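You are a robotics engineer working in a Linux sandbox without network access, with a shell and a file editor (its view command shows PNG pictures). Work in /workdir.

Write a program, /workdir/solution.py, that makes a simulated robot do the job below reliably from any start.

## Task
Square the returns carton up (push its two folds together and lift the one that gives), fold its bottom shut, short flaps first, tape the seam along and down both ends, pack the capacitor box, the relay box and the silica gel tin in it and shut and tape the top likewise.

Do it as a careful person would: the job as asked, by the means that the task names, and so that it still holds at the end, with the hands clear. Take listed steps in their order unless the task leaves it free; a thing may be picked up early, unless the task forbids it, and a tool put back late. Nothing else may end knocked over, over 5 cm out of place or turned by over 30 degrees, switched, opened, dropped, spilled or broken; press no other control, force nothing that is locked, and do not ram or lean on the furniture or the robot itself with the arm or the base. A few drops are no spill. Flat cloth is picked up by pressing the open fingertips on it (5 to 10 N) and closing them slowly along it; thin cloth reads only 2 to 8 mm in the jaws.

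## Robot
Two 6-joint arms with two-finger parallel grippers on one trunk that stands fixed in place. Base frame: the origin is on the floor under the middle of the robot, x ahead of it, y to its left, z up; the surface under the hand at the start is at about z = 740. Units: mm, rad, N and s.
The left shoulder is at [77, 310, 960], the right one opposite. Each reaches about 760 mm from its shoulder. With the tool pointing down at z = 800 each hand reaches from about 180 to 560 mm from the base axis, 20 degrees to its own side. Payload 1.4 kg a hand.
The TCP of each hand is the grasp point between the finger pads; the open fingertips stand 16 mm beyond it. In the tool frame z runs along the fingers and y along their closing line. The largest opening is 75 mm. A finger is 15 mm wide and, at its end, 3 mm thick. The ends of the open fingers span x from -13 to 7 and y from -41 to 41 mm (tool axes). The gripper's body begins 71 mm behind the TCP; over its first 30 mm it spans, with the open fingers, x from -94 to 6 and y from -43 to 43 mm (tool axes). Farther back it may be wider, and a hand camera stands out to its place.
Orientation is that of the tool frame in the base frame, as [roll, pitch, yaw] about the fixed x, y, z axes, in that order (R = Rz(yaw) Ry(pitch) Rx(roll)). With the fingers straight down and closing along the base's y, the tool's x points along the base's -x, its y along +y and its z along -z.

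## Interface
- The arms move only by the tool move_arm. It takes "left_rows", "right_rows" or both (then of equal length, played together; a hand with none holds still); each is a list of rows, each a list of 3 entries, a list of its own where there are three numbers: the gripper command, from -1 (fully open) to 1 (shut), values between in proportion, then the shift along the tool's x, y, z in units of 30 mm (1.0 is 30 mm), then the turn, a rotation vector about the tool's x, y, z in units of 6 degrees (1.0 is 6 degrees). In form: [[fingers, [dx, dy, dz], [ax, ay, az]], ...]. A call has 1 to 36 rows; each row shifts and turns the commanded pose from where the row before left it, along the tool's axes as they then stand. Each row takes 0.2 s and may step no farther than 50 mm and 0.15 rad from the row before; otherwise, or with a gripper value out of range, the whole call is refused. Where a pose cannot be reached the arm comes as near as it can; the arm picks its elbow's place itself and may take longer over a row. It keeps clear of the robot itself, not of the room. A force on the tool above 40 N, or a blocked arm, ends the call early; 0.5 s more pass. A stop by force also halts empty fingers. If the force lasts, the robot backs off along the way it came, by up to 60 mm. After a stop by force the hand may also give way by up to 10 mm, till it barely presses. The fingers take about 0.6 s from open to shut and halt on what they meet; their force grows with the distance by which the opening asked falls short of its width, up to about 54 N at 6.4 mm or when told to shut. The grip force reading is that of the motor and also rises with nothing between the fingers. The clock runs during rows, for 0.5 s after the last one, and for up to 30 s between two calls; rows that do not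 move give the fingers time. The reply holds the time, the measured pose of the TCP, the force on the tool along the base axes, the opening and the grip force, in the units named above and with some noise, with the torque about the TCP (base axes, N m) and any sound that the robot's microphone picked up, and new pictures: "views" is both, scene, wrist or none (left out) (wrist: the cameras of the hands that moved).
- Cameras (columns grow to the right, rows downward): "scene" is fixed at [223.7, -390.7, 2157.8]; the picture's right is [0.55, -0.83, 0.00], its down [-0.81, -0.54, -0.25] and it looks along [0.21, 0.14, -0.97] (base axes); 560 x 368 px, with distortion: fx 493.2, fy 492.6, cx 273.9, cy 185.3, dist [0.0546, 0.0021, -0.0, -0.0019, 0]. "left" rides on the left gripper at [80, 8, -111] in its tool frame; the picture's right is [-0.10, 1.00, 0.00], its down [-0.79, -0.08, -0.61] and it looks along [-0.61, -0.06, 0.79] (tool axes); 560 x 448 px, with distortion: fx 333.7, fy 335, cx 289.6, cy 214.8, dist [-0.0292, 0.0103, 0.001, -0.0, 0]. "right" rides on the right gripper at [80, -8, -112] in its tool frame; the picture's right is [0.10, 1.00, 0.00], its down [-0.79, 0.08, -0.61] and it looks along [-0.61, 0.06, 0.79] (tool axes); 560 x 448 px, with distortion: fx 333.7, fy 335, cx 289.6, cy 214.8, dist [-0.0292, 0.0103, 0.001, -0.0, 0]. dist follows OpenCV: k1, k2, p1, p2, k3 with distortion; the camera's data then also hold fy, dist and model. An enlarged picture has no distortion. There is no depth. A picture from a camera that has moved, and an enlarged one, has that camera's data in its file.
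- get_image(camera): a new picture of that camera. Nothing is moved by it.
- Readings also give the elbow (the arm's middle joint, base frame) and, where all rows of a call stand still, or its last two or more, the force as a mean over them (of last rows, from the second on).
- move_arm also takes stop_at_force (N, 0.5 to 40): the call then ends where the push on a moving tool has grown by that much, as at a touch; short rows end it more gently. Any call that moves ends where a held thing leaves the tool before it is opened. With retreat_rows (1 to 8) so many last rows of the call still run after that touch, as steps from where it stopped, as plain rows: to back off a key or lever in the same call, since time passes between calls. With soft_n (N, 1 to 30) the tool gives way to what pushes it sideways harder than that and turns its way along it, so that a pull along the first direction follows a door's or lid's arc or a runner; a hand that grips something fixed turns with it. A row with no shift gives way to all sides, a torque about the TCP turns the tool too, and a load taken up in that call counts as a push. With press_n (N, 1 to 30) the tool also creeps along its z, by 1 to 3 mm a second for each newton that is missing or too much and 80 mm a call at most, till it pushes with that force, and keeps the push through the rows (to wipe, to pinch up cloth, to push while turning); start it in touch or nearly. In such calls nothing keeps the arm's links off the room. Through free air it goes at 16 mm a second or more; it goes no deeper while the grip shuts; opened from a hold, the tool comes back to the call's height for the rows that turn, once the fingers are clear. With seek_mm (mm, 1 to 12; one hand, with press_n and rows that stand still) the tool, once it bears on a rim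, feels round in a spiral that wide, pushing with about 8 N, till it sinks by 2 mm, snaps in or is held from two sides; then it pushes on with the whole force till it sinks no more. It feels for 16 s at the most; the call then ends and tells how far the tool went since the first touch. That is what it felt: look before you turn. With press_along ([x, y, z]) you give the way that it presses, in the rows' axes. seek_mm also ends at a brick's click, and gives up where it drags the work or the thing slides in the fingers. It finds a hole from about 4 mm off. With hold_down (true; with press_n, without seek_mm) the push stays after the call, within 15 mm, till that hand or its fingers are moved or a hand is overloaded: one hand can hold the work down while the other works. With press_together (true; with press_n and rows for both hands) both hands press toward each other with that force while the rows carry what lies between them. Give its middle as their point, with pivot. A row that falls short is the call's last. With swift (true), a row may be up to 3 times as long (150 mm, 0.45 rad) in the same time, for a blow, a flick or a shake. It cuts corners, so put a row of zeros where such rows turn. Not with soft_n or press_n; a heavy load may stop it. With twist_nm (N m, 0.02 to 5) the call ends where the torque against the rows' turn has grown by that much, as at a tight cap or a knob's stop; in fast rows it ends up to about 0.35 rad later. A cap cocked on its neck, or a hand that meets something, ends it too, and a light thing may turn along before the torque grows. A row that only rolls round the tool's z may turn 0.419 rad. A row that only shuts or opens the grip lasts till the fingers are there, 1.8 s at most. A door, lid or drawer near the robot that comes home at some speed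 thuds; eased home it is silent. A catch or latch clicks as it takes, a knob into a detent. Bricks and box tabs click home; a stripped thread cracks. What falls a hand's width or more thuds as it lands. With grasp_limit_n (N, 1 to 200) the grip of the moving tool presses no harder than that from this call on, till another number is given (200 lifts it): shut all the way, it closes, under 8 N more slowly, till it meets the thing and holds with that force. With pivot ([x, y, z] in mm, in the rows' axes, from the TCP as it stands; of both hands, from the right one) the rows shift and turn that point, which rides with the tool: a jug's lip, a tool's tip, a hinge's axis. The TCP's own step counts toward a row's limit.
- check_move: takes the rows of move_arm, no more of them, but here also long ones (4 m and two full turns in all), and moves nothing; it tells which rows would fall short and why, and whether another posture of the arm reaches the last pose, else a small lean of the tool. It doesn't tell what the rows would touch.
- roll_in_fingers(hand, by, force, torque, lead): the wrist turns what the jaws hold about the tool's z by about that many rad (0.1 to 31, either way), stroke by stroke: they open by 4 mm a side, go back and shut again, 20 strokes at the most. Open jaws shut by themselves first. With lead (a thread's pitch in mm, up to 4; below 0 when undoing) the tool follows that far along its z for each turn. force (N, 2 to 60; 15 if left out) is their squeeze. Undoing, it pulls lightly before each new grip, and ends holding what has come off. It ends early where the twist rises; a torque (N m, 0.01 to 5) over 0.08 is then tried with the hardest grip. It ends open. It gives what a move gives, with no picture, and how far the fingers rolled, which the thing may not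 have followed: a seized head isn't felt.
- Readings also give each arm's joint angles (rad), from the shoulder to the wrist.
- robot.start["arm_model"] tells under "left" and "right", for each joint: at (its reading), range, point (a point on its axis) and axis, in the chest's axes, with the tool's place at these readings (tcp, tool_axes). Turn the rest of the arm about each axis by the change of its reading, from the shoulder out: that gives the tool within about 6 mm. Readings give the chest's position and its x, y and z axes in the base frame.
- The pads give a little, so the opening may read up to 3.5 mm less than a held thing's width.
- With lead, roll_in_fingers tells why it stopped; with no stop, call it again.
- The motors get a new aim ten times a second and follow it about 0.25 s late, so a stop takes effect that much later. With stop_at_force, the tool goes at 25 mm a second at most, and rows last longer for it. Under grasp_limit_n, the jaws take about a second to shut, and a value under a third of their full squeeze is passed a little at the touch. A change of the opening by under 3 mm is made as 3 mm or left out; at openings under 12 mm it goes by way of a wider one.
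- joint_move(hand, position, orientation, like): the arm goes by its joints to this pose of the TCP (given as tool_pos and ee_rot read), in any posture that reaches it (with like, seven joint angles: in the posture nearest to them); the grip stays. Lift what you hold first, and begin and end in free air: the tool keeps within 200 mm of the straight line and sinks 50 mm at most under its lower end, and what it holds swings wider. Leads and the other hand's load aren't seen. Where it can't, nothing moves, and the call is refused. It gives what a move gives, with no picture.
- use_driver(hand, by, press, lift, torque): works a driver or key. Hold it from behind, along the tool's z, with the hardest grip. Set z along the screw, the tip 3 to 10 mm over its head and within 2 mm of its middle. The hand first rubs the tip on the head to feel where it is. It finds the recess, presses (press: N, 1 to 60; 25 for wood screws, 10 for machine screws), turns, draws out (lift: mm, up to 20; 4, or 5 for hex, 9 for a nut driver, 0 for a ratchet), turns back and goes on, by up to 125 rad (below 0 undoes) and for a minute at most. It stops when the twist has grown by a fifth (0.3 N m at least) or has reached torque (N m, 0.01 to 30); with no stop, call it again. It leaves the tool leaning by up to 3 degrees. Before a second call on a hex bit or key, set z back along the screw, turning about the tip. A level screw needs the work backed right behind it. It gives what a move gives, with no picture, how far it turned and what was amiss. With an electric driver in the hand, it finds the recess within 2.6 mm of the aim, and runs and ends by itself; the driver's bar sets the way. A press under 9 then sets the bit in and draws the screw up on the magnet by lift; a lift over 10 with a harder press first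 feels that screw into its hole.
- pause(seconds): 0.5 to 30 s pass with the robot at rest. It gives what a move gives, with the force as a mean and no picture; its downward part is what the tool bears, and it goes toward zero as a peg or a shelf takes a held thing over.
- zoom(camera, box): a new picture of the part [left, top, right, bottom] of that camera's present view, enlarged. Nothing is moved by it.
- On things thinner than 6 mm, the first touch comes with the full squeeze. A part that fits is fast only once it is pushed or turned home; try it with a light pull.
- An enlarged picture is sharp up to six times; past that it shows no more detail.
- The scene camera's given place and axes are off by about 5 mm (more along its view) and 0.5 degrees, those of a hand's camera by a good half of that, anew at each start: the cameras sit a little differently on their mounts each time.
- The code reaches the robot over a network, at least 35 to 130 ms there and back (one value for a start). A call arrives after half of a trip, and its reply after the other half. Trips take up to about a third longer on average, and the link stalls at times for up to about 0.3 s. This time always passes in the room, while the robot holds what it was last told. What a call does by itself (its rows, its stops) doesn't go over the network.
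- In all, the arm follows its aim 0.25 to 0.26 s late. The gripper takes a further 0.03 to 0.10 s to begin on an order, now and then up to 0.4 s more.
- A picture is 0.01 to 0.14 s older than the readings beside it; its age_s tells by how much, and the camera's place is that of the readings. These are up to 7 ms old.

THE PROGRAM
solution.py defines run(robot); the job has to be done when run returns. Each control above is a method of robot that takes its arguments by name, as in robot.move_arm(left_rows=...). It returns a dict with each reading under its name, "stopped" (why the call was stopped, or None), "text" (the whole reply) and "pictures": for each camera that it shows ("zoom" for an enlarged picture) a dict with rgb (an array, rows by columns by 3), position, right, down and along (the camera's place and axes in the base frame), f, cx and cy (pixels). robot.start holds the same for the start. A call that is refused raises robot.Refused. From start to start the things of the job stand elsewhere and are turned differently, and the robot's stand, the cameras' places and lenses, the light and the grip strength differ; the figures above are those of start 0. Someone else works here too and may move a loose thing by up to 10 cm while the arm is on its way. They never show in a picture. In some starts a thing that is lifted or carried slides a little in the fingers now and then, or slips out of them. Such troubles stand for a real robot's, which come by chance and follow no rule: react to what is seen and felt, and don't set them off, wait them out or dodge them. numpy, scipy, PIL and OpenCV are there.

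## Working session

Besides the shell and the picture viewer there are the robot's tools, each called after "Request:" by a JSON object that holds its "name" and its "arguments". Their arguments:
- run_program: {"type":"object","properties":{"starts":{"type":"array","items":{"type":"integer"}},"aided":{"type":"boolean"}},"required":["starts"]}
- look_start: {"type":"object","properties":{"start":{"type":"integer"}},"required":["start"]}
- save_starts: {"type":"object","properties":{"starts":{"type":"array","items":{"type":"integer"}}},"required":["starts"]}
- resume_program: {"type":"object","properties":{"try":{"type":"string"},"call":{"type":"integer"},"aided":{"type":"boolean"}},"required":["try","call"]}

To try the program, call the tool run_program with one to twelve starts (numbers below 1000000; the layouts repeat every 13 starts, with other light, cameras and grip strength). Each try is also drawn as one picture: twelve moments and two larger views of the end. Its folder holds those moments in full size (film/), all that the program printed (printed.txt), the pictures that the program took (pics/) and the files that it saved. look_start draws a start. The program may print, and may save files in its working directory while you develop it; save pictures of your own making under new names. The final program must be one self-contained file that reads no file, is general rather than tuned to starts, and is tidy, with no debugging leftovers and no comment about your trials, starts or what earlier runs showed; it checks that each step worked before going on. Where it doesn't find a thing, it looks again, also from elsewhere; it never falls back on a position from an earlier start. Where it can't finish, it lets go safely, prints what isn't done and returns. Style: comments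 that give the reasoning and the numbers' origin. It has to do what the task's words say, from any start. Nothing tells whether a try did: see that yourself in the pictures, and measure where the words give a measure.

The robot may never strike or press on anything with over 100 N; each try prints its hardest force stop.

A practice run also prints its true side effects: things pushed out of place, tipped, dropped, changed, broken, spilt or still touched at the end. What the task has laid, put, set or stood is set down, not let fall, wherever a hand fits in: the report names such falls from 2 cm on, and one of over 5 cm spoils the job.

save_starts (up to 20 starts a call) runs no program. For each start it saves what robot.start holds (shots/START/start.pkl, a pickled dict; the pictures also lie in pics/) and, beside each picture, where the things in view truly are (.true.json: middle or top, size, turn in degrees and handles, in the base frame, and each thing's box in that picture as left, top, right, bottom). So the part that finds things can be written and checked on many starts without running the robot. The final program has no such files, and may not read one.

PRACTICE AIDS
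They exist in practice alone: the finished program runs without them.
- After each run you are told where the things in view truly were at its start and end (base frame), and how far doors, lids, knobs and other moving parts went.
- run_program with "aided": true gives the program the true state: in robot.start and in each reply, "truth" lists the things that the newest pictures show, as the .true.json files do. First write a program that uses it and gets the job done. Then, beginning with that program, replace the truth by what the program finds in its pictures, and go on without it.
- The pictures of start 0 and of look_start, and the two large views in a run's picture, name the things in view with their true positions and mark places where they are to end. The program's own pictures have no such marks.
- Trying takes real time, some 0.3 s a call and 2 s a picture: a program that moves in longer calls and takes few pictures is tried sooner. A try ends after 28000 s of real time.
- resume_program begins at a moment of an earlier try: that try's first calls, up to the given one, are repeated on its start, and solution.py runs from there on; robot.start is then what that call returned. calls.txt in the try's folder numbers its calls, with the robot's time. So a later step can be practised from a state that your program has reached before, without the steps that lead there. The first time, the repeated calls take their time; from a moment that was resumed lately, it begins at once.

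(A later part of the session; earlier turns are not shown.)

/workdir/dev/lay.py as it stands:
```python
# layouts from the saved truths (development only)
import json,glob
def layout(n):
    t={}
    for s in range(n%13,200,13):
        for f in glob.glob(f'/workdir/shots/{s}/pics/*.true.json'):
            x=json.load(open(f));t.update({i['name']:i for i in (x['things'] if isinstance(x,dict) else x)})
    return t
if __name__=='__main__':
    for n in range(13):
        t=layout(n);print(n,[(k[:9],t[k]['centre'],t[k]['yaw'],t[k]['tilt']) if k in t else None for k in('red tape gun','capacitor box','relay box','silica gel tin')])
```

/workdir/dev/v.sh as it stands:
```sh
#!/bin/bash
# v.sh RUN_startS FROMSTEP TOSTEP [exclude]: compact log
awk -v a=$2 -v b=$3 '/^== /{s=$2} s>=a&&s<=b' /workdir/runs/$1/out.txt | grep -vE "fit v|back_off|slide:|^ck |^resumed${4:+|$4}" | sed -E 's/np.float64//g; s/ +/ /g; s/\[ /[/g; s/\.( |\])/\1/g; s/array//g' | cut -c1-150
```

```bash
cd /workdir; cat src/g_folding.py
```

```text
class Folding(Bench):
    """Squares the carton up, folds its flaps and turns it over."""

    def square_up(self):
        if self.carton.skew < 35:
            goal = self.opening_spot()

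            def will_do(flat):
                room, slants = self.opening_room(flat)
                return slants and (flat.off(goal) < 18 or room > 7 and self.rising(self.opened(flat))[0] > 2)

            self.shove(goal, will_do)
            flat = self.carton
            self.lift_fold(min(24 + 2 * self.trial, 29))
            self.look(flat, skew=8)
        self.expect(self.carton.skew >= 35, "the carton's fold did not give")

    @staticmethod
    def opened(flat):
        x, y, _ = -68 * flat.u - 8 * flat.v
        return flat.moved(x=x, y=y).but(skew=70)

    def opening_room(self, flat):
        """The room for opening the flat carton where it lies, and the left hand's lean and slant."""
        arms, others = self.arms, self.others()
        landings = np.array([flat.at(u, 0, 0) for u in (-235, -215, 215, 235)])
        bare = min(self.gap(landings).min() - 8, self.gap(flat.rim() - 15 * flat.u).min() + 14)
        if bare < 5 or abs(flat.yaw - 5) > 27:
            return min(bare, 0), None
        right = arms.least_room("right", [tip("right", down(flat.yaw, lean, side), flat.at(u, 0, height)) for u, height, lean, side in (
            (230, 10, 10, -10), (140, 20, 10, -10), (110, 140, 24, -15), (-50, 145, 32, -15))], others, 1)
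        ways = list(itertools.product((5, 15, 25, 35), (-33, -42)))
        poses = [stack(tip("left", down(flat.yaw, lean, min(side, slant)), flat.at(u, 0, 8)) for lean, side in ways)
                 for u, slant in ((-245, 0), (-200, 0), (-228, -48))]
        # In an arm that is nearly stretched, the joints' friction reads as a large force and stops the push.
        rooms = np.min([arms.room("left", *pose, others, 1) for pose in poses] + [100 * inverse("left", *poses[1])[1] - 14], 0)
        best = np.argmax(np.minimum(rooms, 16))
        return min(bare, right, rooms[best]), ways[best]

    def opening_spot(self):
        """A place near the work spot where the flat carton can be opened, even if it lies 2 cm off, and then stood up."""
        spots = []
        for yaw in (2, 12, 20, -8):
            flats = [self.carton.but(x=x, y=y, yaw=yaw) for y in range(-420, -119, 20)
                     for x in np.arange(max(360, self.table.near + 70), 501, 20)]
            rooms = np.float32([min(self.opening_room(flat)[0], 14) for flat in flats]).reshape(16, -1)
            scores = (rooms + cv2.erode(rooms, np.ones((3, 3)))).ravel()
            scores -= [0.03 * np.linalg.norm(self.opened(flat).middle[:2] - FOLD_SPOTS[0, :2]) for flat in flats]
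            for i in np.argsort(-scores)[:6]:
                spots.append((scores[i] + min(self.rising(self.opened(flats[i]).moved(x=-12, y=-12))[0], 6), flats[i]))
            score, spot = max(spots, key=lambda spot: spot[0])
            if score > 30:
                break
        return spot

    def lift_fold(self, hardest):
        """The left fingertip stands against the left fold. The right one pushes the other fold toward
        it and lifts. The walls buckle under some 20 N, and that fold swings up on its 170 mm wall."""
        arms, flat, u = self.arms, self.carton, self.carton.u
        ajar = flat.skew > 11  # after a go that was broken off; it then needs no hard push
        start, pad, push = flat.skew if ajar else 2.0, vec(-3, 5, 6), hardest
        left = flat.at(-141 - 85 * np.cos(start * DEG), 0, 1)
        right = flat.at(310 - 85 * np.cos(start * DEG), 0, 0)  # where that fold would lie if it were flat
        lean, side = self.opening_room(flat)[1]

        def poses(angle, force=None, inward=0.0, out=0.0, up=0.0):
            if force is None:  # the toggle's push falls off quickly as the wall rises
                force = np.interp(angle, (6.5, 9.2, 9.9, 10.5, 12, 15, 20, 30, 45, 75), (13, 16, *push * vec(1, 0.85, 0.7, 0.55, 0.4), 8, 5.5, 3))
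            fold = (inward + 170 * (1 - np.cos(angle * DEG))) * -u + (4 + 168 * np.sin(angle * DEG)) * Z
            # The right finger overhangs a little: it then bears on the upper wall, which buckles soonest.
            R = down(flat.yaw, np.interp(angle, (10, 90), (10, 32)), np.interp(angle, (10, 60), (-10, -15)))
            held = down(flat.yaw, lean, np.interp(angle, (60, 105), (side, -48)))
            stand = 0.85 * force * u - max(3.5, 0.3 * force) * (up == 0) * Z
            soft = STIFFNESS + np.clip(force / 10 - 0.8, 0, 1) * (HARD_STIFFNESS - STIFFNESS)
            return {"left": place("left", held, FINGERTIP, left - out * u + up * Z, stand, (), soft),
                    "right": place("right", R, pad, right + fold + out * u + up * Z, -force * unit(410 * u + fold), (), soft)}

        def swing(angles, step=12):
            """Along its finger the left arm is so stiff that a few millimetres make 30 N, and the tip's
            reading drifts by that much as load and slant change. So its aim follows that reading."""
            finger = arms.pose("left")[1][:, 2]
            left[:] += finger * (finger @ (arms.point("left") - left))
            return arms.move(*[poses(max(angle, start)) for angle in angles], step=step)

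        def buckle():
            """How soft the arms are depends on their posture, so the push is raised until it reads right."""
            nonlocal push
            for _ in range(4):
                if not swing((9.9, 9.9), 3):
                    return False
                short = hardest - u @ (arms.force("right") - arms.force("left")) / 2
                if short < 1 or push > 37 or before - span() > 25:
                    break
                push += min(1.2 * short, 5)
            return True

        def span():
            return np.linalg.norm(arms.point("right", pad) - arms.point("left"))

        arms.travel(poses(2, 0, up=22), self.boxes(), dict(left=1, right=1))
        self.expect(self.still_there(), "the carton has been moved")
        left[2] += arms.land("left", TABLE_Z) - TABLE_Z
        right[2] += arms.land("right", TABLE_Z) - TABLE_Z
        # The slanted left finger would dig into the mat if it slid, so the carton is pushed up to it.
        arms.move(poses(start, 0), poses(start, 3, 20), poses(start, 5, 38), poses(start, 5 if ajar else 11, 38), step=5, settle=3)
        gave, before = ajar or self.both_bear(dict(left=u, right=-u), 7.5), span()
        left[:] = arms.point("left")
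        right += u * ((arms.point("right", pad) - right) @ u + 170 * (1 - np.cos(start * DEG)))
        # The folds of a carton that has not opened stay as far apart; at 40 degrees they are 23 mm closer.
        gave = (gave and (ajar or swing((6.5, 9.2), 3) and buckle())
                and swing((*np.arange(10.5, 21, 1.5), *range(22, 41, 3))) and (ajar or 11 < before - span() < 45))
        # A crease springs back by a good third of its bend, so the walls are taken well beyond square.
        if gave and all(swing(range(angle, angle + 13, 3)) for angle in range(46, 107, 15)):
            arms.wait(8)
            for angle in (113, 93):
                swing(range(angle, angle - 20, -4), 10)
            arms.move({"left": arms.shifted("left", -20 * u + 25 * Z), "right": arms.shifted("right", 70 * u + 10 * Z)}, step=10)
            self.carton = self.opened(flat)
        else:
            # The fingertips draw back level at first, or the left one would lift its fold.
            for out, up in ((20, 2), (25, 40)):
                arms.move({h: (p - (out + 20 * (h == "right")) * SIDE[h] * u + up * Z, R) for h in HANDS for p, R in [arms.pose(h)]}, step=6)

    def take_flaps(self, grips):
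        """Pinches flaps of the working end ({hand: arguments of Carton.pinch})."""
        arms = self.arms
        arms.travel({h: self.carton.pinch(*grip, back=60) for h, grip in grips.items()},
                    self.boxes(), dict.fromkeys(grips, -0.5))
        self.expect(self.still_there(), "the carton has been moved")
        self.expect(arms.move({h: self.carton.pinch(*grip) for h, grip in grips.items()}, step=12), "a finger met a flap's edge")
        arms.fingers(dict.fromkeys(grips, 1), 4, grasp_limit_n=45)
        self.mind_flaps(grips)

    def mind_flaps(self, hands):
        self.expect(all(1 < self.arms.width(hand) < 8 for hand in hands), "a flap is not in the jaws")

    def read_flaps(self, *sides):
        """A flap that the scene camera does not see folded is also looked at from above, by the right hand."""
        views, carton = [self.look(skew=4)], self.carton
        if min(flap_angle(views[0], carton, side) for side in sides) < 45:
            boxes = self.boxes() + carton.but(flaps=OPEN).boxes()
            self.eyes.make_way(carton.outline(), boxes, ["left"])
            views.append(self.eyes.peer("right", carton.at(0, 0, carton.top() + 20), Z, boxes, (120, 160, 200)))
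        for side in sides:
            self.carton = self.carton.bent(side, max(flap_angle(view, carton, side) for view in views))

    def leave_flaps(self, carton, grips):
        self.mind_flaps(grips)
        self.arms.grip.update(dict.fromkeys(grips, 0.2))
        for back in (0, 65):
            self.arms.move({h: carton.pinch(*grip, back=back) for h, grip in grips.items()}, step=15, settle=2)

    def pinch_rooms(self, hand, grips, stages):
        """The room for each of some grips on one flap, the least over stages (carton, back)."""
        side = grips[0][0]
        return np.min([self.arms.room(hand, *stack(c.pinch(*grip, back=back) for grip in grips), self.others() + c.boxes(side),
                                      0, pinched=[c.flap_box(side)]) for c, back in stages], 0)

    def best_pinch(self, hand, side, stages):
        """The room of the best grip on a flap, and that grip. The flap may be bent outward
        by up to 24 degrees, which eases the wrist, and it still springs back."""
        grips = list(itertools.product([side], (0, -25, 25, 45), range(-60, 46, 15), (1, -1), (0, -12, -24)))
        rooms = self.pinch_rooms(hand, grips, stages)
        best = np.argmax(np.minimum(4 * rooms, np.minimum(rooms, 12)) - np.abs(grips) @ vec(0, 0.03, 0.03, 0, 0.2))
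        return rooms[best], grips[best]

    def shift_sleeve(self):
        """One hand takes the open sleeve to the work spot by a long flap. A shove would shear it."""
        now = self.carton
        way = now.way_to(self.free_spot(now), 6)
        stages = [(now, 60), *((c, 0) for c in way), (way[-1], 65)]
        _, grip, hand = max((*self.best_pinch(hand, side, stages), hand) for hand in HANDS for side in (NEAR, FAR))
        poses = [c.pinch(*grip) for c in (*way, way[-1])]
        self.eyes.make_way(np.array([c.outline() for c in way]), self.boxes(), [OTHER[hand]], poses[::3])
        self.take_flaps({hand: grip})
        self.arms.move(*[{hand: (p + 4 * Z, R)} for p, R in poses], {hand: poses[-1]}, step=12, swing=0.07)
        self.carton = way[-1]
        self.leave_flaps(way[-1], {hand: grip})
        self.look(now, skew=8)

    def twist(self, farthest):
        """Takes the open sleeve by both short flaps and draws them past each other, to bend its creases
        beyond square. On the way it is carried to the work spot, just clear of the table.
        The whole sleeve turns against the twist by as much as the wrists need."""
        arms, now = self.arms, self.carton
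        square = self.free_spot(now.but(skew=90))

        def plan(share):
            twisted = self.free_spot(now.but(skew=farthest), FOLD_SPOTS + vec(0, 0, share * (90 - farthest)), 4)
            there, back = now.way_to(twisted, 6), twisted.way_to(square, 5)
            stages = [(now, 60), *((c, 0) for c in there + back), (square, 65)]
            rooms, grips = zip(*(self.best_pinch(hand, side, stages) for hand, side in zip(HANDS, (LEFT, RIGHT))))
            return min(*rooms, 2), dict(zip(HANDS, grips)), there, back

        room, grips, there, back = max(map(plan, (0.3, 0.45, 0.6)), key=lambda plan: plan[0])
        if room < -2 - self.trial:
            self.shift_sleeve()
            raise Trouble("the short flaps were out of reach")

        def poses(carton, up=5.0):
            return {h: (p + up * Z, R) for h in HANDS for p, R in [carton.pinch(*grips[h])]}

        self.take_flaps(grips)
        arms.move(*map(poses, there), step=12, swing=0.07)
        arms.wait(1 if farthest == 90 else 15)
        arms.move(*map(poses, back), poses(square, 0), step=12, swing=0.07)
        self.carton = square
        self.leave_flaps(square, grips)
        self.look(now, skew=8)

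    def true_up(self):
        """The creases spring back by some 35 degrees. A sleeve that is left askew by over 15 degrees
        collapses when its flaps are pushed. One that is square enough is only shifted."""
        askew = 90 - self.carton.skew
        if abs(askew) > 9 + 2 * self.trial:
            self.twist(90 + np.sign(askew) * (38 + 3 * self.trial) + askew / 4)
        elif not self.stands_at(self.carton, FOLD_SPOTS):
            self.twist(90)
        self.expect(abs(self.carton.skew - 90) < 9 + 2 * self.trial, "the carton does not stay square")

    def rising(self, lying):
        """Plans how a lying sleeve is stood up by the upper flap of its near end: gives the room, the hand,
        its grip and the way. The far lower edge slides in until the weight is over it, and is then the pivot."""
        upright = self.free_spot(lying.but(pitch=90, skew=max(lying.skew, 70)))
        edge = lying.but(pitch=45).outline()[..., 2].argmin()
        start, end = (c.outline().reshape(-1, 3)[edge] for c in (lying, upright))
        way = []
        for pitch in (0, 12, 24, 36, 48, 58, 68, 78, 87):
            t = min(pitch / 58, 1)
            c = lying.moved(pitch=pitch, yaw=t * (upright.yaw - lying.yaw), skew=t * (upright.skew - lying.skew))
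            x, y, _ = start + t * (end - start) - c.outline().reshape(-1, 3)[edge]
            # The flap bends a little on the way, which spares the wrist a third of the turn.
            way.append(c.moved(x=x, y=y).bent(FAR, np.interp(pitch, (0, 12, 75, 87), (-15, -5, 7, 19))))
        grips = list(itertools.product([FAR], range(-75, 76, 25), range(-60, 61, 15), (1, -1)))
        rooms = np.array([np.minimum(self.pinch_rooms(hand, [(*grip, -15) for grip in grips], [(lying, 60), (lying, 0)]),
                                     self.pinch_rooms(hand, grips, [(c, 0) for c in way[2::2]] + [(way[-1], 65)])) for hand in HANDS])
        # Held in the middle and straight on, the carton is least inclined to twist. After a failure, other grips get a chance.
        worth = np.minimum(2 * rooms, 11 + rooms / 2).clip(max=22) - np.abs(grips) @ vec(0, 0.07, 0.08, 0)
        hand, grip = np.unravel_index(np.argmax(worth + 2 * self.trial * self.arms.random.random(worth.shape)), worth.shape)
        return rooms[hand, grip], HANDS[hand], grips[grip], way

    def stand_up(self):
        if self.carton.pitch > 45:
            return
        self.square_up()
        self.shove(self.free_spot(self.carton, FOLD_SPOTS + 25 * X), lambda lying: self.rising(lying)[0] > (1 if self.trial else -2))
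        lying = self.carton
        _, hand, grip, way = self.rising(lying)
        poses = [c.pinch(*grip) for c in (*way[1:], way[-1])]
        self.eyes.make_way(np.array([c.outline() for c in way]), self.boxes(), [OTHER[hand]], poses[::2])
        self.take_flaps({hand: (*grip, -15)})
        # Carried a little high, the lower edge slides without catching on the mat.
        self.arms.move(*[{hand: (p + up * Z, R)} for (p, R), up in zip(poses, (3, 8, 12, 12, 12, 12, 10, 6, 0))], step=15)
        self.carton = way[-1].but(pitch=90, flaps=OPEN)
        self.leave_flaps(way[-1], {hand: grip})
        self.look(lying, skew=8)
        self.expect(self.carton.pitch > 45, "the carton did not stand up")

    def place_for_folding(self):
        if self.carton.under == OPEN and not any(self.carton.flaps[1::2]):
            self.true_up()
        else:
            self.bring(FOLD_SPOTS)

    def fingertip_on(self, hand, carton, side, alongs, stages, squarely=6):
        """Chooses how a fingertip pushes a flap, 65 mm from its hinge and preferably at the first of some
        places along it. Gives the poses for that: by the flap's angle, the tip's distance outside it, its
        lift and its force."""
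        def pose(stance, angle, off, up=0.0, force=0.0):
            heading, lean, tilt, along = stance
            hinge, half, out, normal = carton.flap(side, angle)
            return tip(hand, down(carton.yaw + heading, lean, tilt),
                       hinge + 65 * out - off * normal + np.multiply.outer(along, unit(half)) + up * Z, force * normal if force else None)

        options = vec(*itertools.product(range(-120, 106, 15), range(-3, 79, 9), range(-36, 37, 9), alongs))
        rooms = np.min([self.arms.room(hand, *pose(options.T, *stage), self.others() + carton.bent(side, stage[0]).boxes(), 1,
                                       self.arms.balls(OTHER[hand])) for stage in stages], 0)
        # The flat side of a finger holds on the board, whereas its narrow edge slips.
        edgewise, _, square = np.abs(carton.flap(side, stages[1][0])[3] @ pose(options.T, 0, 0)[1]).T
        best = np.argmax(np.minimum(rooms, 12) - 8 * edgewise + squarely * np.minimum(square, 0.9) - 0.1 * np.abs(options[:, 3] - alongs[0]))
        return functools.partial(pose, options[best])

    def flare(self):
        """Standing the carton up leaves the far flap leaning in, and a few degrees of that block the short
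        flaps. The right hand holds the near flap, and the left fingertip pushes the far one out."""
        arms, carton = self.arms, self.carton
        grips = list(itertools.product([NEAR], (0, 25, 50), range(-45, 46, 15), (1, -1), (0, -8)))
        rooms = self.pinch_rooms("right", grips, [(carton, 60), (carton, 0)])
        grip = grips[np.argmax(np.minimum(rooms, 15) - np.abs(grips) @ vec(0, 0.02, 0.03, 0, 0.3))]
        self.eyes.make_way(carton.outline(), self.boxes(), ["left"], [carton.pinch(*grip, back=60)])
        self.take_flaps({"right": grip})
        p, R = carton.pinch(*grip)
        pose = self.fingertip_on("left", carton, FAR, (40, 55, 25), ((0, -38, 48), (0, -38), (0, -13), (-26, -13)))

        def poses(angle, off, up=0.0, force=0.0):
            return {"left": pose(angle, off, up, -force), "right": place("right", R, 0 * Z, p, -force * carton.v - 2 * Z)}

        arms.travel({"left": pose(0, -38, 48)}, self.boxes(), {"left": 1})
        self.expect(arms.move(poses(0, -38), poses(0, -3), poses(-13, -3, 0, 4), poses(-26, -3, 0, 6), step=8, settle=8), "a finger met a flap's edge")
        arms.move(poses(-5, -3), poses(0, -38), poses(0, -38, 48), step=12)
        self.leave_flaps(carton, {"right": grip})
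        self.carton = carton.bent(FAR, -2)
        self.look(skew=5)

    def fold_short_flaps(self):
        """A fingertip on each short flap pushes it in beyond square, so that it stays nearly shut.
        Pushing off the middle, toward the sharp corners, squares a skewed carton on the way."""
        if self.carton.flaps == OPEN:
            self.place_for_folding()
            self.flare()
        self.place_for_folding()
        arms, carton = self.arms, self.carton
        # Over the goods there is room for 115 degrees: the flap's edge then comes down to 64 mm.
        farthest = 115 if carton.under == SHUT else 125
        aside = np.clip(0.7 * (90 - carton.skew), -19, 19)

        @functools.cache
        def state(angle):
            return carton.but(skew=np.interp(angle, (0, 25), (carton.skew, 90))).bent(LEFT, angle).bent(RIGHT, angle)

        def pose(hand, stance, angle, off=3.0):
            heading, tilt, slant = stance
            hinge, half, out, normal = state(angle).flap(LEFT if hand == "left" else RIGHT)
            R = turn(carton.v, -SIDE[hand] * slant * DEG) @ turn(carton.u, tilt * DEG) @ down(carton.yaw - heading * SIDE[hand])
            return tip(hand, R, hinge + 66 * out - off * normal + aside * unit(half))

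        def stance(hand, headings, slants, stages):
            other_half = box(carton.at(200 * SIDE[hand], 0, 300), (400, 600, 600), carton.frame)
            return vec(*arms.easiest(hand, itertools.product(headings, (10, 20, 0, 30), slants),
                                     lambda stance: [pose(hand, stance, *stage) for stage in stages],
                                     self.others() + state(farthest).boxes() + [other_half], 1, 12))

        # Squeezed from end to end, the sleeve shears unless the fingertips hold on the flaps, as only
        # their flat sides do. From 55 degrees on the flaps brace it, and the hands turn to fit in it.
        first = {h: stance(h, (0, 15), (30, 40, 20), ((0, 45), (0,), (30,), (55,))) for h in HANDS}
        last = {h: stance(h, (60, 75, 90, 45, 105, 30), (20, 10, 30, 40), ((65, 30), (90,), (farthest,))) for h in HANDS}

        def poses(angle, off=3.0, turned=1.0):
            return {h: pose(h, first[h] + turned * (last[h] - first[h]), angle, off) for h in HANDS}

        arms.travel(poses(0, 45, 0), self.boxes(), dict(left=1, right=1))
        self.expect(self.still_there(), "the carton has been moved")
        way = [poses(angle, turned=np.interp(angle, (55, 95), (0, 1))) for angle in np.linspace(0, farthest, 14)]
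        self.expect(arms.move(*way, step=7), "a short flap is blocked")
        arms.wait(20)
        arms.move(*[poses(angle) for angle in np.linspace(farthest, 65, 5)], poses(65, 30), step=12)
        self.carton = state(75)
        self.read_flaps(LEFT, RIGHT)
        self.expect(min(self.carton.flaps[1::2]) > 45, "a short flap stands open")
        self.carton = self.carton.bent(LEFT, 75).bent(RIGHT, 75)

    def fold_long_flap(self, side):
        """The left hand takes a long flap by its corner, with the fingers along it, and bends it in. For the
        first one, the right hand holds the short flaps down meanwhile, or their edges would block it.
        From 69 degrees on the lower jaw would meet the wall, and a push no longer slides the light carton.
        So the right fingertip takes over and holds the flap flat; let go, it rests at about 50 degrees."""
        if self.trial:
            self.read_flaps(side)
        if self.carton.flaps[side] > 44:
            return
        self.bring(FOLD_SPOTS)
        arms, carton, s = self.arms, self.carton, 1 if side == FAR else -1
        grip, held = (side, 103 * s, -74 * s, -s), carton.bent(LEFT, 88).bent(RIGHT, 88).bent(side, 69)

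        def bend(*angles):
            way = [{"left": carton.bent(side, max(angle, carton.flaps[side])).pinch(*grip)} for angle in angles]
            self.expect(arms.move(*way, step=12), "a long flap is blocked")

        def back_of_fingers(heading, height):
            # Leaning by 39 degrees, the fingers' sloping backs lie level across both flaps.
            R = down(carton.yaw + heading, 39, 0, 180)
            return place("right", R, vec(-53, 0, -25), carton.at(0, -38, carton.top() - 6 + height))

        self.take_flaps({"left": grip})
        if side == FAR and carton.flaps[FAR] < 25:
            swept = [carton.bent(FAR, angle).flap_box(FAR) for angle in (0, 16, 32, 48)]
            heading = arms.easiest("right", range(92, 50, -6), lambda o: [back_of_fingers(o, up) for up in (48, -12)],
                                   self.others() + swept, 1, 15)
            arms.travel({"right": back_of_fingers(heading, 48)}, self.boxes(), {"right": 1})
            arms.move({"right": back_of_fingers(heading, -12)}, step=7)
            bend(*range(0, 49, 8))
            arms.move({"right": back_of_fingers(heading, 45)}, step=10)
        else:
            bend(*range(0, 49, 8))
        bend(55, 62, 69)
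        self.carton = held.bent(side, 27)
        pose = self.fingertip_on("right", held, side, (-25 * s, -5 * s), ((69, 40), (69, 13), (90, 13), (90, 13, 60)), 40)
        arms.travel({"right": pose(69, 40)}, self.others() + held.boxes(), {"right": 1})
        # The fingertip has to bear the flap before the jaws leave it, or they would drag the carton along.
        arms.move({"right": pose(69, 3)}, {"right": pose(74, 1, force=6.5)}, step=5, settle=3)
        self.leave_flaps(held.bent(side, 62), {"left": grip})
        arms.move(*[{"right": pose(angle, 1, force=7)} for angle in (80, 86, 92)], step=4, settle=2)
        arms.wait(12)
        p, R = arms.pose("right")
        arms.move(*[{"right": (p + up * Z + s * out * carton.v, R)} for up, out in ((0, 0), (25, 4), (70, 25))], step=10)
        self.carton = held.bent(side, 52)
        self.read_flaps(side)
        self.expect(self.carton.flaps[side] > 44 - 3 * self.trial, "a long flap stands open")
        self.carton = self.carton.bent(side, 52)

    def tip_over(self):
        """Lifts the carton between two fingertips, which press its end walls toward the open end.
        Its weight swings that end toward the robot and up. Upside down, it is taken off the middle
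        of those walls, so as to fall the right way; it then hangs some 30 degrees short of upright.
        It is set on its lowest edge and rolled down flat."""
        arms, before = self.arms, self.carton
        after = self.free_spot(before.but(pitch=90))
        aside = 18 if before.pitch < 0 else 4
        start, end = (c.middle + c.axes @ vec(aside / np.tan(c.skew * DEG), aside, 34) for c in (before, after))
        end, edge = end - 6 * Z, after.at(0, -89, -6)
        rolling = [edge + turn(after.u, back * DEG) @ (end - edge) for back in np.linspace(14 + 1.8 * aside, 0, 5)]
        clear = 12 + np.linalg.norm((before.outline() - start) @ np.c_[before.v, Z], axis=-1).max()
        first, last = (vec(x, y, TABLE_Z + clear) for x, y, _ in (start, rolling[0]))
        way = [*((first + t * (last - first), t) for t in np.linspace(0, 1, 5)), *((where, 1) for where in rolling)]
        stages = [(start, 0, 24), (start, 0, 0), *((where, t, 0) for where, t in way[::2]), (end, 1, 0), (end, 1, 28)]

        def frame(t):
            return turn(Z, t * (after.yaw - before.yaw) * DEG) @ before.frame

        def pose(hand, stance, where, t, out, force=0.0):
            heading, slant, by, at_last = stance
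            R = frame(t) @ turn(X, (at_last + (1 - t) * by) * DEG) @ turn(Y, -SIDE[hand] * slant * DEG) @ down(90 + heading)
            inward = SIDE[hand] * frame(t)[:, 0]
            return tip(hand, R, where - (124 + out) * inward, force * inward if force else None)

        def room(hand, options, where, t, out):
            boxes = self.others() + (before.boxes() if where is start else [box(where, (248, 400, 400), frame(t))])
            return arms.room(hand, *pose(hand, options.T, where, t, out), boxes, 1)

        # The flat side of a finger holds best on the board, and the more the wrists turn along, the less the tips have to slip.
        options = vec(*itertools.product(range(0, 360, 20), (26, 38, 50), (0, 30, 60, 90), range(-30, 46, 15)))
        headings, slants, turns, _ = options.T
        worth = 0.05 * (np.minimum(turns, 60 - before.pitch) - np.abs(wrap(headings, 180))) - 0.02 * slants
        stances = {h: options[np.argmax(np.min([room(h, options, *stage) for stage in stages], 0).clip(max=12) + worth)] for h in HANDS}

        def poses(*stage):
            return {h: pose(h, stances[h], *stage) for h in HANDS}

        arms.travel(poses(*stages[0]), self.boxes(), dict(left=1, right=1))
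        self.expect(self.still_there(), "the carton has been moved")
        arms.move(poses(start, 0, 4), poses(start, 0, 0, 8), step=6, settle=3)
        self.expect(self.both_bear(dict(left=before.u, right=-before.u), 7), "the fingertips missed the carton")
        arms.move(*[poses(*stage, 0, 8) for stage in way[:5]], step=10, swing=0.07, settle=3)
        arms.move(*[poses(*stage, 0, 8) for stage in way[5:]], step=8, settle=2)
        arms.move(poses(end, 1, 10), poses(*stages[-1]), step=5)
        self.carton = after

    def turn_over(self):
        if self.carton.flaps == SHUT:
            self.carton = self.carton.but(pitch=-90, flaps=OPEN, under=SHUT)
        for _ in range(4):
            pitch = pitch_of(self.look(), self.carton)
            if pitch != self.carton.pitch:
                self.carton = self.carton.but(pitch=pitch)
                self.look()
            if pitch == 90:
                return
            self.bring(FOLD_SPOTS)
            self.tip_over()
        raise Trouble("the carton did not turn over")
```

```bash
cd /workdir; dev/v.sh 125_start524 11 12 | head -120
```

```text
== 11 pack the silica gel tin call=439 t=918 real=1395 cpu=102
 look t=924 C(417,-266,y0,p90,s92)
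 T KBF=90 cap[388 -220 768]y-90t0 [506 -253 792] y2 t90 mid=[419 -258] LW=89 rel[460 -219 765]y-88t0 RBF=90 sil[293 137 763]y147t0
 grip take_good right silica gel tin (45, 30, 0)
 solid v059_solid sil([294 121 793],y1) sil([292 140 794],y2) 0.74
 take_good:51 t=936 | r [299 148 812] e=[-1 0 1] F=[-2 -1 0]
 T KBF=90 cap[388 -220 768]y-90t0 [506 -253 792] y2 t90 mid=[419 -258] FBF=90 LBF=90 LW=89 rel[460 -219 765]y-88t0 sil[274 184 763]y146t0
 land:109 STOP t=938 | r [300 149 804] e=[0 0 0] F=[-1 -2 1]
 land:109 STOP t=939 | r [302 157 804] e=[0 0 0] F=[0 -2 1]
 land:109 STOP t=942 | r [307 171 803] e=[0 0 0] F=[-1 -2 0]
 land right 803
Trying to pack the silica gel tin: a finger came down on the silica gel tin.
 look t=950 C(416,-265,y0,p90,s92)
 T cap[388 -220 768]y-90t0 [506 -253 792] y2 t90 mid=[419 -258] LBF=90 LW=89 rel[460 -219 765]y-88t0 sil[284 208 763]y146t0
 match_gun G(431,-539,y50) 1 0.04
 gun G(431,-539,y50) 1
 look t=962 C(417,-264,y0,p90,s92)
 T KBF=90 cap[388 -220 768]y-90t0 [506 -253 792] y2 t90 mid=[419 -258] rel[460 -219 765]y-88t0 RBF=90 RW=89 sil[284 208 763]y146t0
 rim v064_rim sil([285 191 793],y-1) 0.93
 grip take_good right silica gel tin (60, 30, 0)
 solid v065_solid sil([285 191 793],y-1) sil([282 207 799],y0) 0.79
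 take_good:51 t=974 | r [288 217 812] e=[0 1 1] F=[-1 -2 1]
 T cap[388 -220 768]y-90t0 [506 -253 792] y2 t90 mid=[419 -258] LBF=90 LW=89 rel[460 -219 765]y-88t0 sil[284 208 763]y146t0
 land:109 STOP t=979 | r [286 216 760] e=[0 0 0] F=[2 4 1]
 land right 760
 take_good:57 t=981 | r [286 215 773] e=[-2 -1 -4] F=[0 0 0]
 T cap[388 -220 768]y-90t0 [506 -253 792] y2 t90 mid=[419 -258] LBF=90 LW=89 rel[460 -219 765]y-88t0 sil[284 208 763]y146t0
 take_good:58 t=985 | r [287 216 774] e=[-1 0 -3] F=[-1 -3 0] w=50.2
 T cap[388 -220 768]y-90t0 [506 -253 792] y2 t90 mid=[419 -258] LBF=90 LW=89 rel[460 -219 765]y-88t0 sil[287 206 764]y146t0
 take_good:61 t=987 | r [286 214 827] e=[-1 -1 -5] F=[0 0 -1] w=50.2
 T cap[388 -220 768]y-90t0 [506 -253 792] y2 t90 mid=[419 -258] LBF=90 LW=89 rel[460 -219 765]y-88t0 sil[287 206 816]y146t1
 pack:144 t=1001 | r [418 -332 856] e=[-1 1 1] F=[0 0 0] w=50.2
 pack:145 t=1003 | r [405 -332 834] e=[-2 1 0] F=[2 0 -1] w=50.2
 put_good:72 t=1004 | r [406 -333 801] e=[-1 0 1] F=[0 0 1] w=50.2
 T KBF=90 cap[388 -220 768]y-90t0 [506 -253 792] y2 t90 mid=[419 -258] FBF=90 LBF=90 LW=89 rel[460 -219 765]y-88t0 RBF=90 sil[405 -331 802]y-2t8
 land:109 STOP t=1008 | r [407 -333 771] e=[0 0 0] F=[0 1 0] w=49.9
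 land right 771
WARN hits right -2 ball 36 row 0 of 1
 put_good:76 t=1009 | r [407 -333 772] e=[0 0 0] F=[-1 -1 0] w=61.9
 T KBF=90 cap[388 -221 768]y-90t0 [506 -254 792] y2 t90 mid=[419 -259] FBF=90 LBF=90 LW=89 rel[460 -220 765]y-89t0 RBF=90 sil[406 -332 771]y-3t0
 put_good:79 t=1014 | r [419 -332 990] e=[0 1 0] F=[-1 -1 -1] w=61.9
 T KBF=90 cap[387 -221 768]y-91t0 [505 -255 792] y1 t90 mid=[418 -258] FBF=90 LBF=90 LW=89 rel[459 -220 765]y-89t0 RBF=90 sil[405 -332 771]y-3t0
== 12 fold the top's short flaps call=491 t=1014 real=1536 cpu=109
 grip take_flaps {'right': (0, 0, 0, 1, 0)}
 take_flaps:132 t=1020 | r [329 -272 892] e=[-1 0 0] F=[0 0 0] w=55.9
 take_flaps:133 t=1023 | r [330 -272 891] e=[0 0 -1] F=[0 0 1] w=2.7
 flare:301 t=1038 | l [530 -219 906] e=[-13 -11 5] F=[-8 2 4] | r [332 -271 891] e=[17 1 1] F=[4 0 0] w=2.7
 T KBF=90 cap[393 -222 768]y-92t0 [510 -259 792] y0 t90 mid=[423 -261] FBF=90 FTF=-21 LBF=90 LW=89 rel[465 -222 765]y-90t0 RBF=90 sil[409 -334 771]y-4
 flare:302 t=1042 | l [467 -222 956] e=[1 -1 -1] F=[0 0 -1] | r [334 -272 891] e=[4 0 0] F=[3 1 0] w=2.5
 T KBF=90 cap[393 -222 768]y-92t0 [510 -259 792] y0 t90 mid=[423 -261] FBF=90 FTF=-8 LBF=90 LW=89 rel[465 -222 765]y-90t0 RBF=90 sil[409 -334 771]y-4t
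 leave_flaps:153 t=1043 | r [331 -272 892] e=[1 0 0] F=[0 0 -1] w=29.5
 leave_flaps:153 t=1045 | r [329 -271 956] e=[-1 0 -1] F=[0 0 -1] w=29.5
 look t=1049 C(423,-267,y-1,p90,s93)
 T cap[393 -222 768]y-92t0 [510 -259 792] y0 t90 mid=[423 -261] LW=89 rel[465 -222 765]y-90t0 sil[409 -334 771]y-4t0
 | stopped in row 22 (left hand): the force on the tool passed its limit at 40 N (the readings are from after the stop); the commanded pose is now the
 fold_short_flaps:346 STOP t=1063 | l [430 -144 865] e=[0 0 0] F=[4 -4 0] | r [437 -396 866] e=[0 0 0] F=[-3 1 0]
 T KBF=90 cap[396 -233 768]y-92t0 [513 -272 792] y0 t90 mid=[426 -274] FTF=-8 LBF=90 LW=89 rel[468 -235 765]y-91t1 RBF=90 sil[410 -345 771]y-5t0
Trying to fold the top's short flaps: a short flap is blocked.
 look t=1082 C(426,-277,y-2,p90,s93)
 T KBF=90 cap[396 -230 768]y-93t0 [512 -269 792] y-1 t90 mid=[425 -269] FBF=90 FTF=-8 LBF=90 LW=89 rel[467 -232 765]y-91t0 sil[409 -342 771]y-5t0
 match_gun G(429,-539,y51) 1 0.05
 gun G(429,-539,y51) 1
 | stopped in row 23 (left hand): the force on the tool passed its limit at 41 N (the readings are from after the stop); the commanded pose is now the
 fold_short_flaps:346 STOP t=1100 | l [438 -162 860] e=[0 0 0] F=[4 -5 -3] | r [443 -413 867] e=[0 0 0] F=[-2 -1 0]
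 T cap[397 -248 768]y-91t0 [514 -284 792] y1 t90 mid=[427 -287] FBF=90 FTF=-8 LBF=90 LW=89 rel[469 -249 765]y-89t3 RBF=90 sil[413 -360 771]y-4t0
Trying to fold the top's short flaps: a short flap is blocked.
 look t=1119 C(423,-278,y-1,p90,s93)
 T KBF=90 cap[392 -232 768]y-92t0 [510 -269 792] y0 t90 mid=[423 -271] FBF=90 FTF=-8 LBF=90 LW=89 rel[464 -232 765]y-90t0 sil[408 -343 771]y-4t0
 match_gun G(429,-540,y50) 1 0.05
 gun G(429,-540,y50) 1
 | stopped in row 23 (left hand): the force on the tool passed its limit at 42 N (the readings are from after the stop); the commanded pose is now the
 fold_short_flaps:346 STOP t=1138 | l [434 -173 858] e=[0 0 0] F=[-1 12 4] | r [455 -421 869] e=[0 0 0] F=[2 -8 0]
 T KBF=90 cap[398 -258 768]y-90t0 [517 -291 792] y2 t90 mid=[430 -296] FBF=90 FTF=-8 LBF=90 LW=89 rel[470 -256 765]y-88t1 RBF=90 sil[417 -369 771]y-2t
Trying to fold the top's short flaps: a short flap is blocked.
 look t=1157 C(423,-273,y-1,p90,s93)
 T KBF=90 cap[392 -226 768]y-92t0 [509 -264 792] y0 t90 mid=[422 -266] FBF=90 FTF=-8 LBF=90 LW=89 rel[464 -227 765]y-90t0 sil[407 -338 771]y-5t0
 match_gun G(429,-539,y51) 1 0.06
 gun G(429,-539,y51) 1
 | stopped in row 21 (left hand): the force on the tool passed its limit at 41 N (the readings are from after the stop); the commanded pose is now the
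 fold_short_flaps:346 STOP t=1175 | l [432 -150 865] e=[0 0 0] F=[3 -1 0] | r [439 -400 873] e=[0 0 0] F=[1 -3 -1]
 T cap[396 -238 768]y-93t0 [512 -277 792] y-1 t90 mid=[425 -277] FBF=90 FTF=-8 LBF=90 LW=89 rel[468 -239 765]y-91t0 RBF=90 sil[409 -350 771]y-5t0
Trying to fold the top's short flaps: a short flap is blocked.
 look t=1194 C(424,-279,y-3,p90,s93)
 T KBF=90 cap[394 -230 768]y-94t0 [510 -273 792] y-2 t90 mid=[423 -272] FBF=90 FTF=-8 LBF=90 LW=89 rel[466 -234 765]y-92t0 sil[405 -343 771]y-7t0
 match_gun G(430,-540,y51) 1 0.06
 gun G(430,-540,y51) 1
 | stopped in row 28 (left hand): the force on the tool passed its limit at 41 N (the readings are from after the stop); the commanded pose is now the
 fold_short_flaps:346 STOP t=1213 | l [445 -144 840] e=[0 0 0] F=[-1 5 3] | r [458 -414 861] e=[0 0 0] F=[-1 -4 1]
 T KBF=90 cap[399 -243 768]y-92t0 [517 -281 792] y0 t90 mid=[430 -283] FBF=90 FTF=-8 LBF=90 LW=89 rel[472 -244 765]y-90t0 RBF=90 sil[415 -355 771]y-4t
Trying to fold the top's short flaps: a short flap is blocked.
 look t=1230 C(425,-278,y-1,p90,s93)
 T KBF=90 cap[394 -232 768]y-92t0 [512 -269 792] y0 t90 mid=[425 -271] FBF=90 FTF=-8 LBF=90 LW=89 rel[467 -232 765]y-90t0 RBF=90 sil[410 -344 771]y-4t
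 match_gun G(429,-539,y51) 1 0.05
 gun G(429,-539,y51) 1
 | stopped in row 19 (left hand): the force on the tool passed its limit at 42 N (the readings are from after the stop); the commanded pose is now the
 fold_short_flaps:346 STOP t=1247 | l [436 -154 875] e=[0 0 0] F=[2 3 5] | r [443 -404 871] e=[0 0 0] F=[-3 1 0]
 T KBF=90 cap[397 -241 768]y-92t0 [514 -280 792] y0 t90 mid=[427 -282] FBF=90 FTF=-8 LBF=90 LW=89 rel[469 -242 765]y-90t0 RBF=90 sil[411 -354 771]y-5t
Trying to fold the top's short flaps: a short flap is blocked.
 look t=1266 C(393,-251,y-3,p90,s93)
 T KBF=90 cap[361 -204 768]y-94t0 [477 -245 792] y-2 t90 mid=[390 -244] FBF=90 FTF=-8 LBF=90 LW=89 rel[433 -217 764]y-93t3 RBF=90 sil[372 -317 771]y-7
 match_gun G(429,-539,y51) 1 0.05
 gun G(429,-539,y51) 1
 shove C(430,-240,y1,p90,s93) -> C(430,-240,y1,p90,s93) [(([-124., 0., 68]), ([0.8, 0 , -0.6])), (([124., 0., 68]), ([-0.7, 0.4, -0.6]))]
 look t=1295 C(424,-249,y-2,p90,s93)
 T KBF=90 cap[392 -203 768]y-92t0 [510 -240 792] y0 t90 mid=[423 -242] FTF=-8 LW=89 rel[465 -214 764]y-91t3 sil[406 -316 771]y-5t0
 | stopped in row 29 (right hand): the force on the tool passed its limit at 43 N (the readings are from after the stop); the commanded pose is now th
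 fold_short_flaps:346 STOP t=1305 | l [443 -101 845] e=[0 0 0] F=[2 3 3] | r [460 -392 864] e=[0 0 0] F=[-1 -3 4]
 T cap[396 -217 768]y-91t0 [515 -251 792] y1 t90 mid=[428 -254] FBF=90 FTF=-8 LBF=90 LW=89 rel[469 -226 764]y-89t3 sil[413 -330 771]y-3t0
Trying to fold the top's short flaps: a short flap is blocked.
GAVE UP fold the top's short flaps
 T cap[396 -217 768]y-91t0 [515 -251 792] y1 t90 mid=[428 -254] FBF=90 FTF=-8 LBF=90 LW=89 rel[469 -226 764]y-89t3 sil[413 -330 771]y-3t0
END t=1324
 T end KBF=90 cap[391 -203 768]y-90t0 [510 -236 792] y2 t90 mid=[423 -241] LW=89 rel[464 -212 764]y-89t3 sil[409 -316 771]y-3t0
```

```bash
cd /workdir; cat dev/har.py | head -150; ls runs/125_start524 runs/125_start524/film | head -60
```

```text
# development harness for the real program: logging, pictures, truth comparison, checkpoints
from dbg import *
import dbg,time,traceback
from lay import layout
class Counter:
    def __init__(s,robot,n=0):s.robot,s.n,s.start=robot,n,robot.start;s.Refused=getattr(robot,'Refused',RuntimeError)
    def __getattr__(s,k):
        f=getattr(s.robot,k)
        def g(**a):s.n+=1;return f(**a)
        return g
WATCH=set();J=[None];NP=[0];VERB=[1]
def pic(view,name,things=(),marks=()):
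    im=view.rgb[:,:,::-1].copy()
    if view.hidden.any():
        m=view.hidden.astype(np.uint8);im[cv2.dilate(m,np.ones((3,3)))>m]=(255,255,0)
    for th in things:
        m=view.drawn(th.outline() if hasattr(th,'outline') else [th.top+th.rim()[0]]);im[cv2.dilate(m,np.ones((3,3)))>m]=(255,0,0)
    for p in marks:cv2.circle(im,np.int32(view.pixels(p)).tolist(),3,(0,0,255),-1)
    NP[0]+=1;f=f'v{NP[0]:03d}_{name}';cv2.imwrite(f+'.jpg',im);pickle.dump(view,open(f+'.pkl','wb'));return f
def desc(c):
    if isinstance(c,Carton):return f'C({c.x:.0f},{c.y:.0f},y{c.yaw:.0f},p{c.pitch:.0f},s{c.skew:.0f})'
    if isinstance(c,Gun):return f'G({c.x:.0f},{c.y:.0f},y{c.yaw:.0f})'
    if isinstance(c,Good):return f'{c.name[:3]}({np.round(c.top).astype(int)},y{c.yaw:.0f})'
    return str(c)
def tstate(tag=''):
    a=J[0].arms
    if MOCK:return
    t=truth(a);o=[]
    for n,x in sorted(t.items()):
        if 'now' in x:
            if abs(x['now'])>=4 and n!='back wall' and not(n=='right wall' and 'left wall' in t):o.append(''.join(w[0] for w in n.replace('back','k').split()).upper()+f"={x['now']:.0f}")
        elif n=='carton':
            o.append(f"{np.array(x['centre']).astype(int)} y{x['yaw']+90:.0f} t{x['tilt']}")
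            th=t['left wall']['now'] if 'left wall' in t else t['right wall']['now'] if 'right wall' in t else 180-t['back wall']['now'] if 'back wall' in t else 90
            u=turn(Z,x['yaw']*DEG)@X;v=np.cross(Z,u);c=vec(*x['centre'])
            if x['tilt']<20:o.append(f"mid={np.round(c+85*np.cos(th*DEG)*u)[:2]}")
            else:
                e=85*np.cos(th*DEG)*u+87*np.sin(th*DEG)*v;e2=85*np.cos(th*DEG)*u-87*np.sin(th*DEG)*v;m=J[0].carton.middle
                o.append(f"mid={np.round(min(c+e,c+e2,key=lambda p:np.linalg.norm((p-m)[:2])))[:2]}")
        elif n in Good.SIZES and (J[0].carton.under==SHUT or tag=='end'):o.append(f"{n[:3]}{np.array(x['centre']).astype(int)}y{x['yaw']:.0f}t{x['tilt']}")
        elif 'tape' in n and 'gun' not in n:o.append(str(x))
        elif 'gun' in n and isinstance(J[0].held.get('right',[0])[0],Gun):o.append(f"gun{np.round((vec(*x['centre'])-J[0].carton.at(0,0,J[0].carton.top()))@J[0].carton.frame)} y{x['yaw']:.0f} t{x['tilt']}")
    if t:print('   T',tag,*o)
    return t
_fit=fit_outline;LAST=[None]
def fit2(view,mask,guess,steps):
    r=_fit(view,mask,guess,steps)
    if LAST[0] is not view:print('   fit',pic(view,'fit',[r[0]]),desc(r[0]),f'{r[1]:.3f}')
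    LAST[0]=view;return r
dbg.fit_outline=fit2
_rim=match_rim
def rim2(view,guess,reach,*a,**k):
    r=_rim(view,guess,reach,*a,**k)
    if reach<200:print('   rim',pic(view,'rim',[r[0]]),desc(r[0]),f'{r[1]:.2f}')
    return r
dbg.match_rim=rim2
_sol=match_solid
def sol2(view,guess,*a):
    if MOCK:return guess,1.
    r=_sol(view,guess,*a);print('   solid',pic(view,'solid',[r[0]]),desc(guess),desc(r[0]),f'{r[1]:.2f}');return r
dbg.match_solid=sol2
def traced(cls,name,after=None):
    f=getattr(cls,name)
    def g(s,*a,**k):
        r=f(s,*a,**k)
        if after:after(s,r,a)
        return r
    setattr(cls,name,g)
if MOCK:
    Eyes.carton=lambda s,g,o,**k:(g[0].but(skew=float(os.environ.get('SK',70))) if g[0].skew==70 else g[0],0.,None);dbg.flap_angle=lambda v,c,s:c.flaps[s];dbg.pitch_of=lambda v,c:c.pitch;dbg.seam_taped=lambda *a:True;dbg.tape_along=lambda *a:[1];_r2=rim2;dbg.match_rim=lambda v,g,reach,*a:(g,1.) if reach==14 else _r2(v,g,reach,*a);traced(Bench,'survey',lambda s,r,a:setattr(Table,'update',lambda *a:None));Bench.still_there=lambda s:True;Eyes.off_seam=lambda s,c,r:(c,0);Job.mind_gun=lambda s:0;Job.mind_flaps=lambda *s:0;Bench.find_gun=lambda s:setattr(s,'gun',s.gun or Gun(496,-468,-12));_f2=fit2;dbg.fit_outline=lambda v,m,g,st:(g,0.) if isinstance(g,Gun) else _f2(v,m,g,st)
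traced(Bench,'look',lambda s,r,a:(print(f'  look t={s.arms.reading["clock"]:.0f}',desc(s.carton)),tstate()))
traced(Bench,'plan_shove',lambda s,r,a:print('  shove',desc(a[0]),'->',desc(r[1][-1]),[(g[0].round(),g[2][:,2].round(1)) for g in r[0].values()]))
dbg.DEBUG=lambda v,*m:pic(v,'tip',marks=m)
dbg.PINCH=PINCH=[30]
def SNAP(j,cam='scene',things=(),marks=(),r=260):
    if MOCK:return
    v=j.eyes.around(j.carton.at(0,0,180),r) if cam=='scene' else j.eyes.from_hand(cam)
    v.hidden[:]=False;print('   snap',pic(v,cam,things,marks));return v
dbg.SNAP=SNAP
def _mv(s,r,a):
    if sys._getframe(2).f_code.co_name=="go":return
    if VERB[0]:one(s,f'  {sys._getframe(2).f_code.co_name}:{sys._getframe(2).f_lineno}'+('' if r in(True,None) else ' STOP'),list(a[0]) if isinstance(a[0],dict) else HANDS)
    if VERB[0]>1 or sys._getframe(2).f_code.co_name in WATCH:tstate()
traced(Arms,'land',lambda s,r,a:print('   land',a[0],round(r)))
for n in('move','fingers'):traced(Arms,n,_mv)
import gt,re;Gun.side=1
def _go(s,r,a):
    o='';A=s.arms
    if not MOCK and 'go' in WATCH:
        t=truth(A);g=[x for n,x in t.items() if 'gun' in n]
        if g and 'carton' in t:o=gt.line(g[0],t['carton'],{n:x['now'] for n,x in t.items() if 'now' in x},*A.pose('right'),s.carton.middle,s.carton.yaw,TAPING.axes,TAPING.at)
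    I=lambda v:str(np.round(v).astype(int).tolist()).replace(' ','')
    print('     @',I(a[-1][:3]),'sh',I(r),'F',I(A.force('right')@s.carton.frame+4.5*Z),'t',I(s.trim),'e',I(s.error),'rip',A.sounds.count('rip'),re.sub(r'\[ +','[',re.sub(' +',' ',o)))
traced(Strip,'go',_go)
def find_ck(st):
    best=None
    for f in glob.glob('/workdir/runs/*/ck_*.idx'):
        v=np.loadtxt(f);d=abs(v[0]-st['clock'])*.3+np.abs(v[1:]-np.r_[st['left_tool_pos'],st['right_tool_pos']]).max()
        if best is None or d<best[0]:best=d,f
    print('ck',best);return best[1][:-3]+'pkl'
def go(robot,verb=1,first=None,last=None,extra=()):
    """runs the job's steps with checkpoints; resumes at the checkpoint named in dev/resume.txt"""
    quiet();VERB[0]=verb;r=Counter(robot);k0=0
    if robot.start['clock']>1 or MOCK and os.environ.get('CK'):
        f=os.environ.get('CK') or find_ck(robot.start)
        job,r.n,k0,NP[0]=pickle.load(open(f,'rb'));JOINT_ERRORS.update(job.__dict__.get('JE',{}));job.arms.robot=r;print('resumed',f,robot.start['clock'],job.arms.reading['clock'])
        for k,v in dict(held={},trial=0,gun_home=None,missed=0*Z).items():job.__dict__.setdefault(k,v)
        job.arms.__dict__.setdefault('unsure',set());job.table.__dict__.setdefault('near',MAP[job.table.edge,0,0])
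        if MOCK:robot.r=dict(job.arms.reading);Table.update=lambda *a:None
    else:job=Job(r)
    J[0]=job;t0=time.time()
    for i,(name,f) in enumerate(job.steps()):
        if i<(k0 if first is None else first):continue
        if i:
            job.JE=dict(JOINT_ERRORS);job.arms.robot=None;rd=job.arms.reading;job.arms.reading={k:v for k,v in rd.items() if k not in('pictures','truth')}
            pickle.dump((job,r.n,i,NP[0]),open(f'ck_{i}.pkl','wb'));job.arms.robot=r
            np.savetxt(f'ck_{i}.idx',np.r_[rd['clock'],rd['left_tool_pos'],rd['right_tool_pos']])
        if last is not None and i>last:break
        print(f'== {i} {name} call={r.n} t={job.arms.reading["clock"]:.0f} real={time.time()-t0:.0f} cpu={time.process_time():.0f}')
        try:ok=job.attempt(name,f)
        except Exception as e:
            print('FAILED',name,repr(e));traceback.print_exc(file=sys.stdout,limit=-3);ok=False
        if not ok:print('GAVE UP',name);tstate();job.attempt('stand back',job.stand_back);break
    else:job.stand_back();print('DONE')
    print('END t=%.0f'%job.arms.reading['clock']);tstate('end')

# ---- logs that used to be prints in the program
def _wrapf(name,after):
    f=getattr(dbg,name)
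    def g(*a,**k):
        r=f(*a,**k);after(r,a);return r
    setattr(dbg,name,g)
if MOCK:
    dbg.fit_joints=lambda shots,flat:(dict(left=vec(1,1,-1,-5,3,3)*DEG,right=vec(-1,0,1,4,-3,3)*DEG),flat,0)
    _exp=Bench.expect
    def _mexp(c,t):
        if not any(w in t for w in('finger came','lost its way','go flat','not stick','not in the hand','came down on','met a flap','not cover')):_exp(c,t)
    Bench.expect=staticmethod(_mexp);Bench.both_bear=lambda *a:True
    def _mpress(s,normal,newtons,station,pull=1.2):
        s.go((*station,-newtons*normal+pull*np.cross(normal,Y)));s.arms.sounds.append('rip');return station[0]>-140 or normal[2]==0
    Strip.press=_mpress
_wrapf('fit_joints',lambda r,a:print('      joints',r[0]['left']/DEG,r[0]['right']/DEG,r[1].middle-a[1].middle,r[2]))
_wrapf('flap_angle',lambda r,a:print('      folded',a[2],r))
_wrapf('seam_taped',lambda r,a:print('      taped seam',r))
_wrapf('tape_along',lambda r,a:MOCK or pic(a[0],'tip'))
traced(Eyes,'tail',lambda s,r,a:print('      taped tail',a[0],r))
traced(Eyes,'off_seam',lambda s,r,a:print('      band',r[1],round((a[1]-r[0].middle)@r[0].v)))
traced(Bench,'find_gun',lambda s,r,a:print('      gun',desc(s.gun),s.gun.side))
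_mg=match_gun
def _mg2(view):
runs/125_start524:
calls.txt
ck_1.idx
ck_1.pkl
ck_10.idx
ck_10.pkl
ck_11.idx
ck_11.pkl
ck_12.idx
ck_12.pkl
ck_2.idx
ck_2.pkl
ck_3.idx
ck_3.pkl
ck_4.idx
ck_4.pkl
ck_5.idx
ck_5.pkl
ck_6.idx
ck_6.pkl
ck_7.idx
ck_7.pkl
ck_8.idx
ck_8.pkl
ck_9.idx
ck_9.pkl
film
film.png
log.pkl
out.txt
pics
printed.txt
solution.py
v001_fit.jpg
v001_fit.pkl
v002_fit.jpg
v002_fit.pkl
v003_rim.jpg
v003_rim.pkl
v004_rim.jpg
v004_rim.pkl
v005_rim.jpg
v005_rim.pkl
v006_fit.jpg
v006_fit.pkl
v007_fit.jpg
v007_fit.pkl
v008_fit.jpg
v008_fit.pkl
v009_fit.jpg
v009_fit.pkl
v010_fit.jpg
v010_fit.pkl
v011_fit.jpg
v011_fit.pkl
v012_fit.jpg
v012_fit.pkl
v013_fit.jpg
v013_fit.pkl
v014_fit.jpg
```

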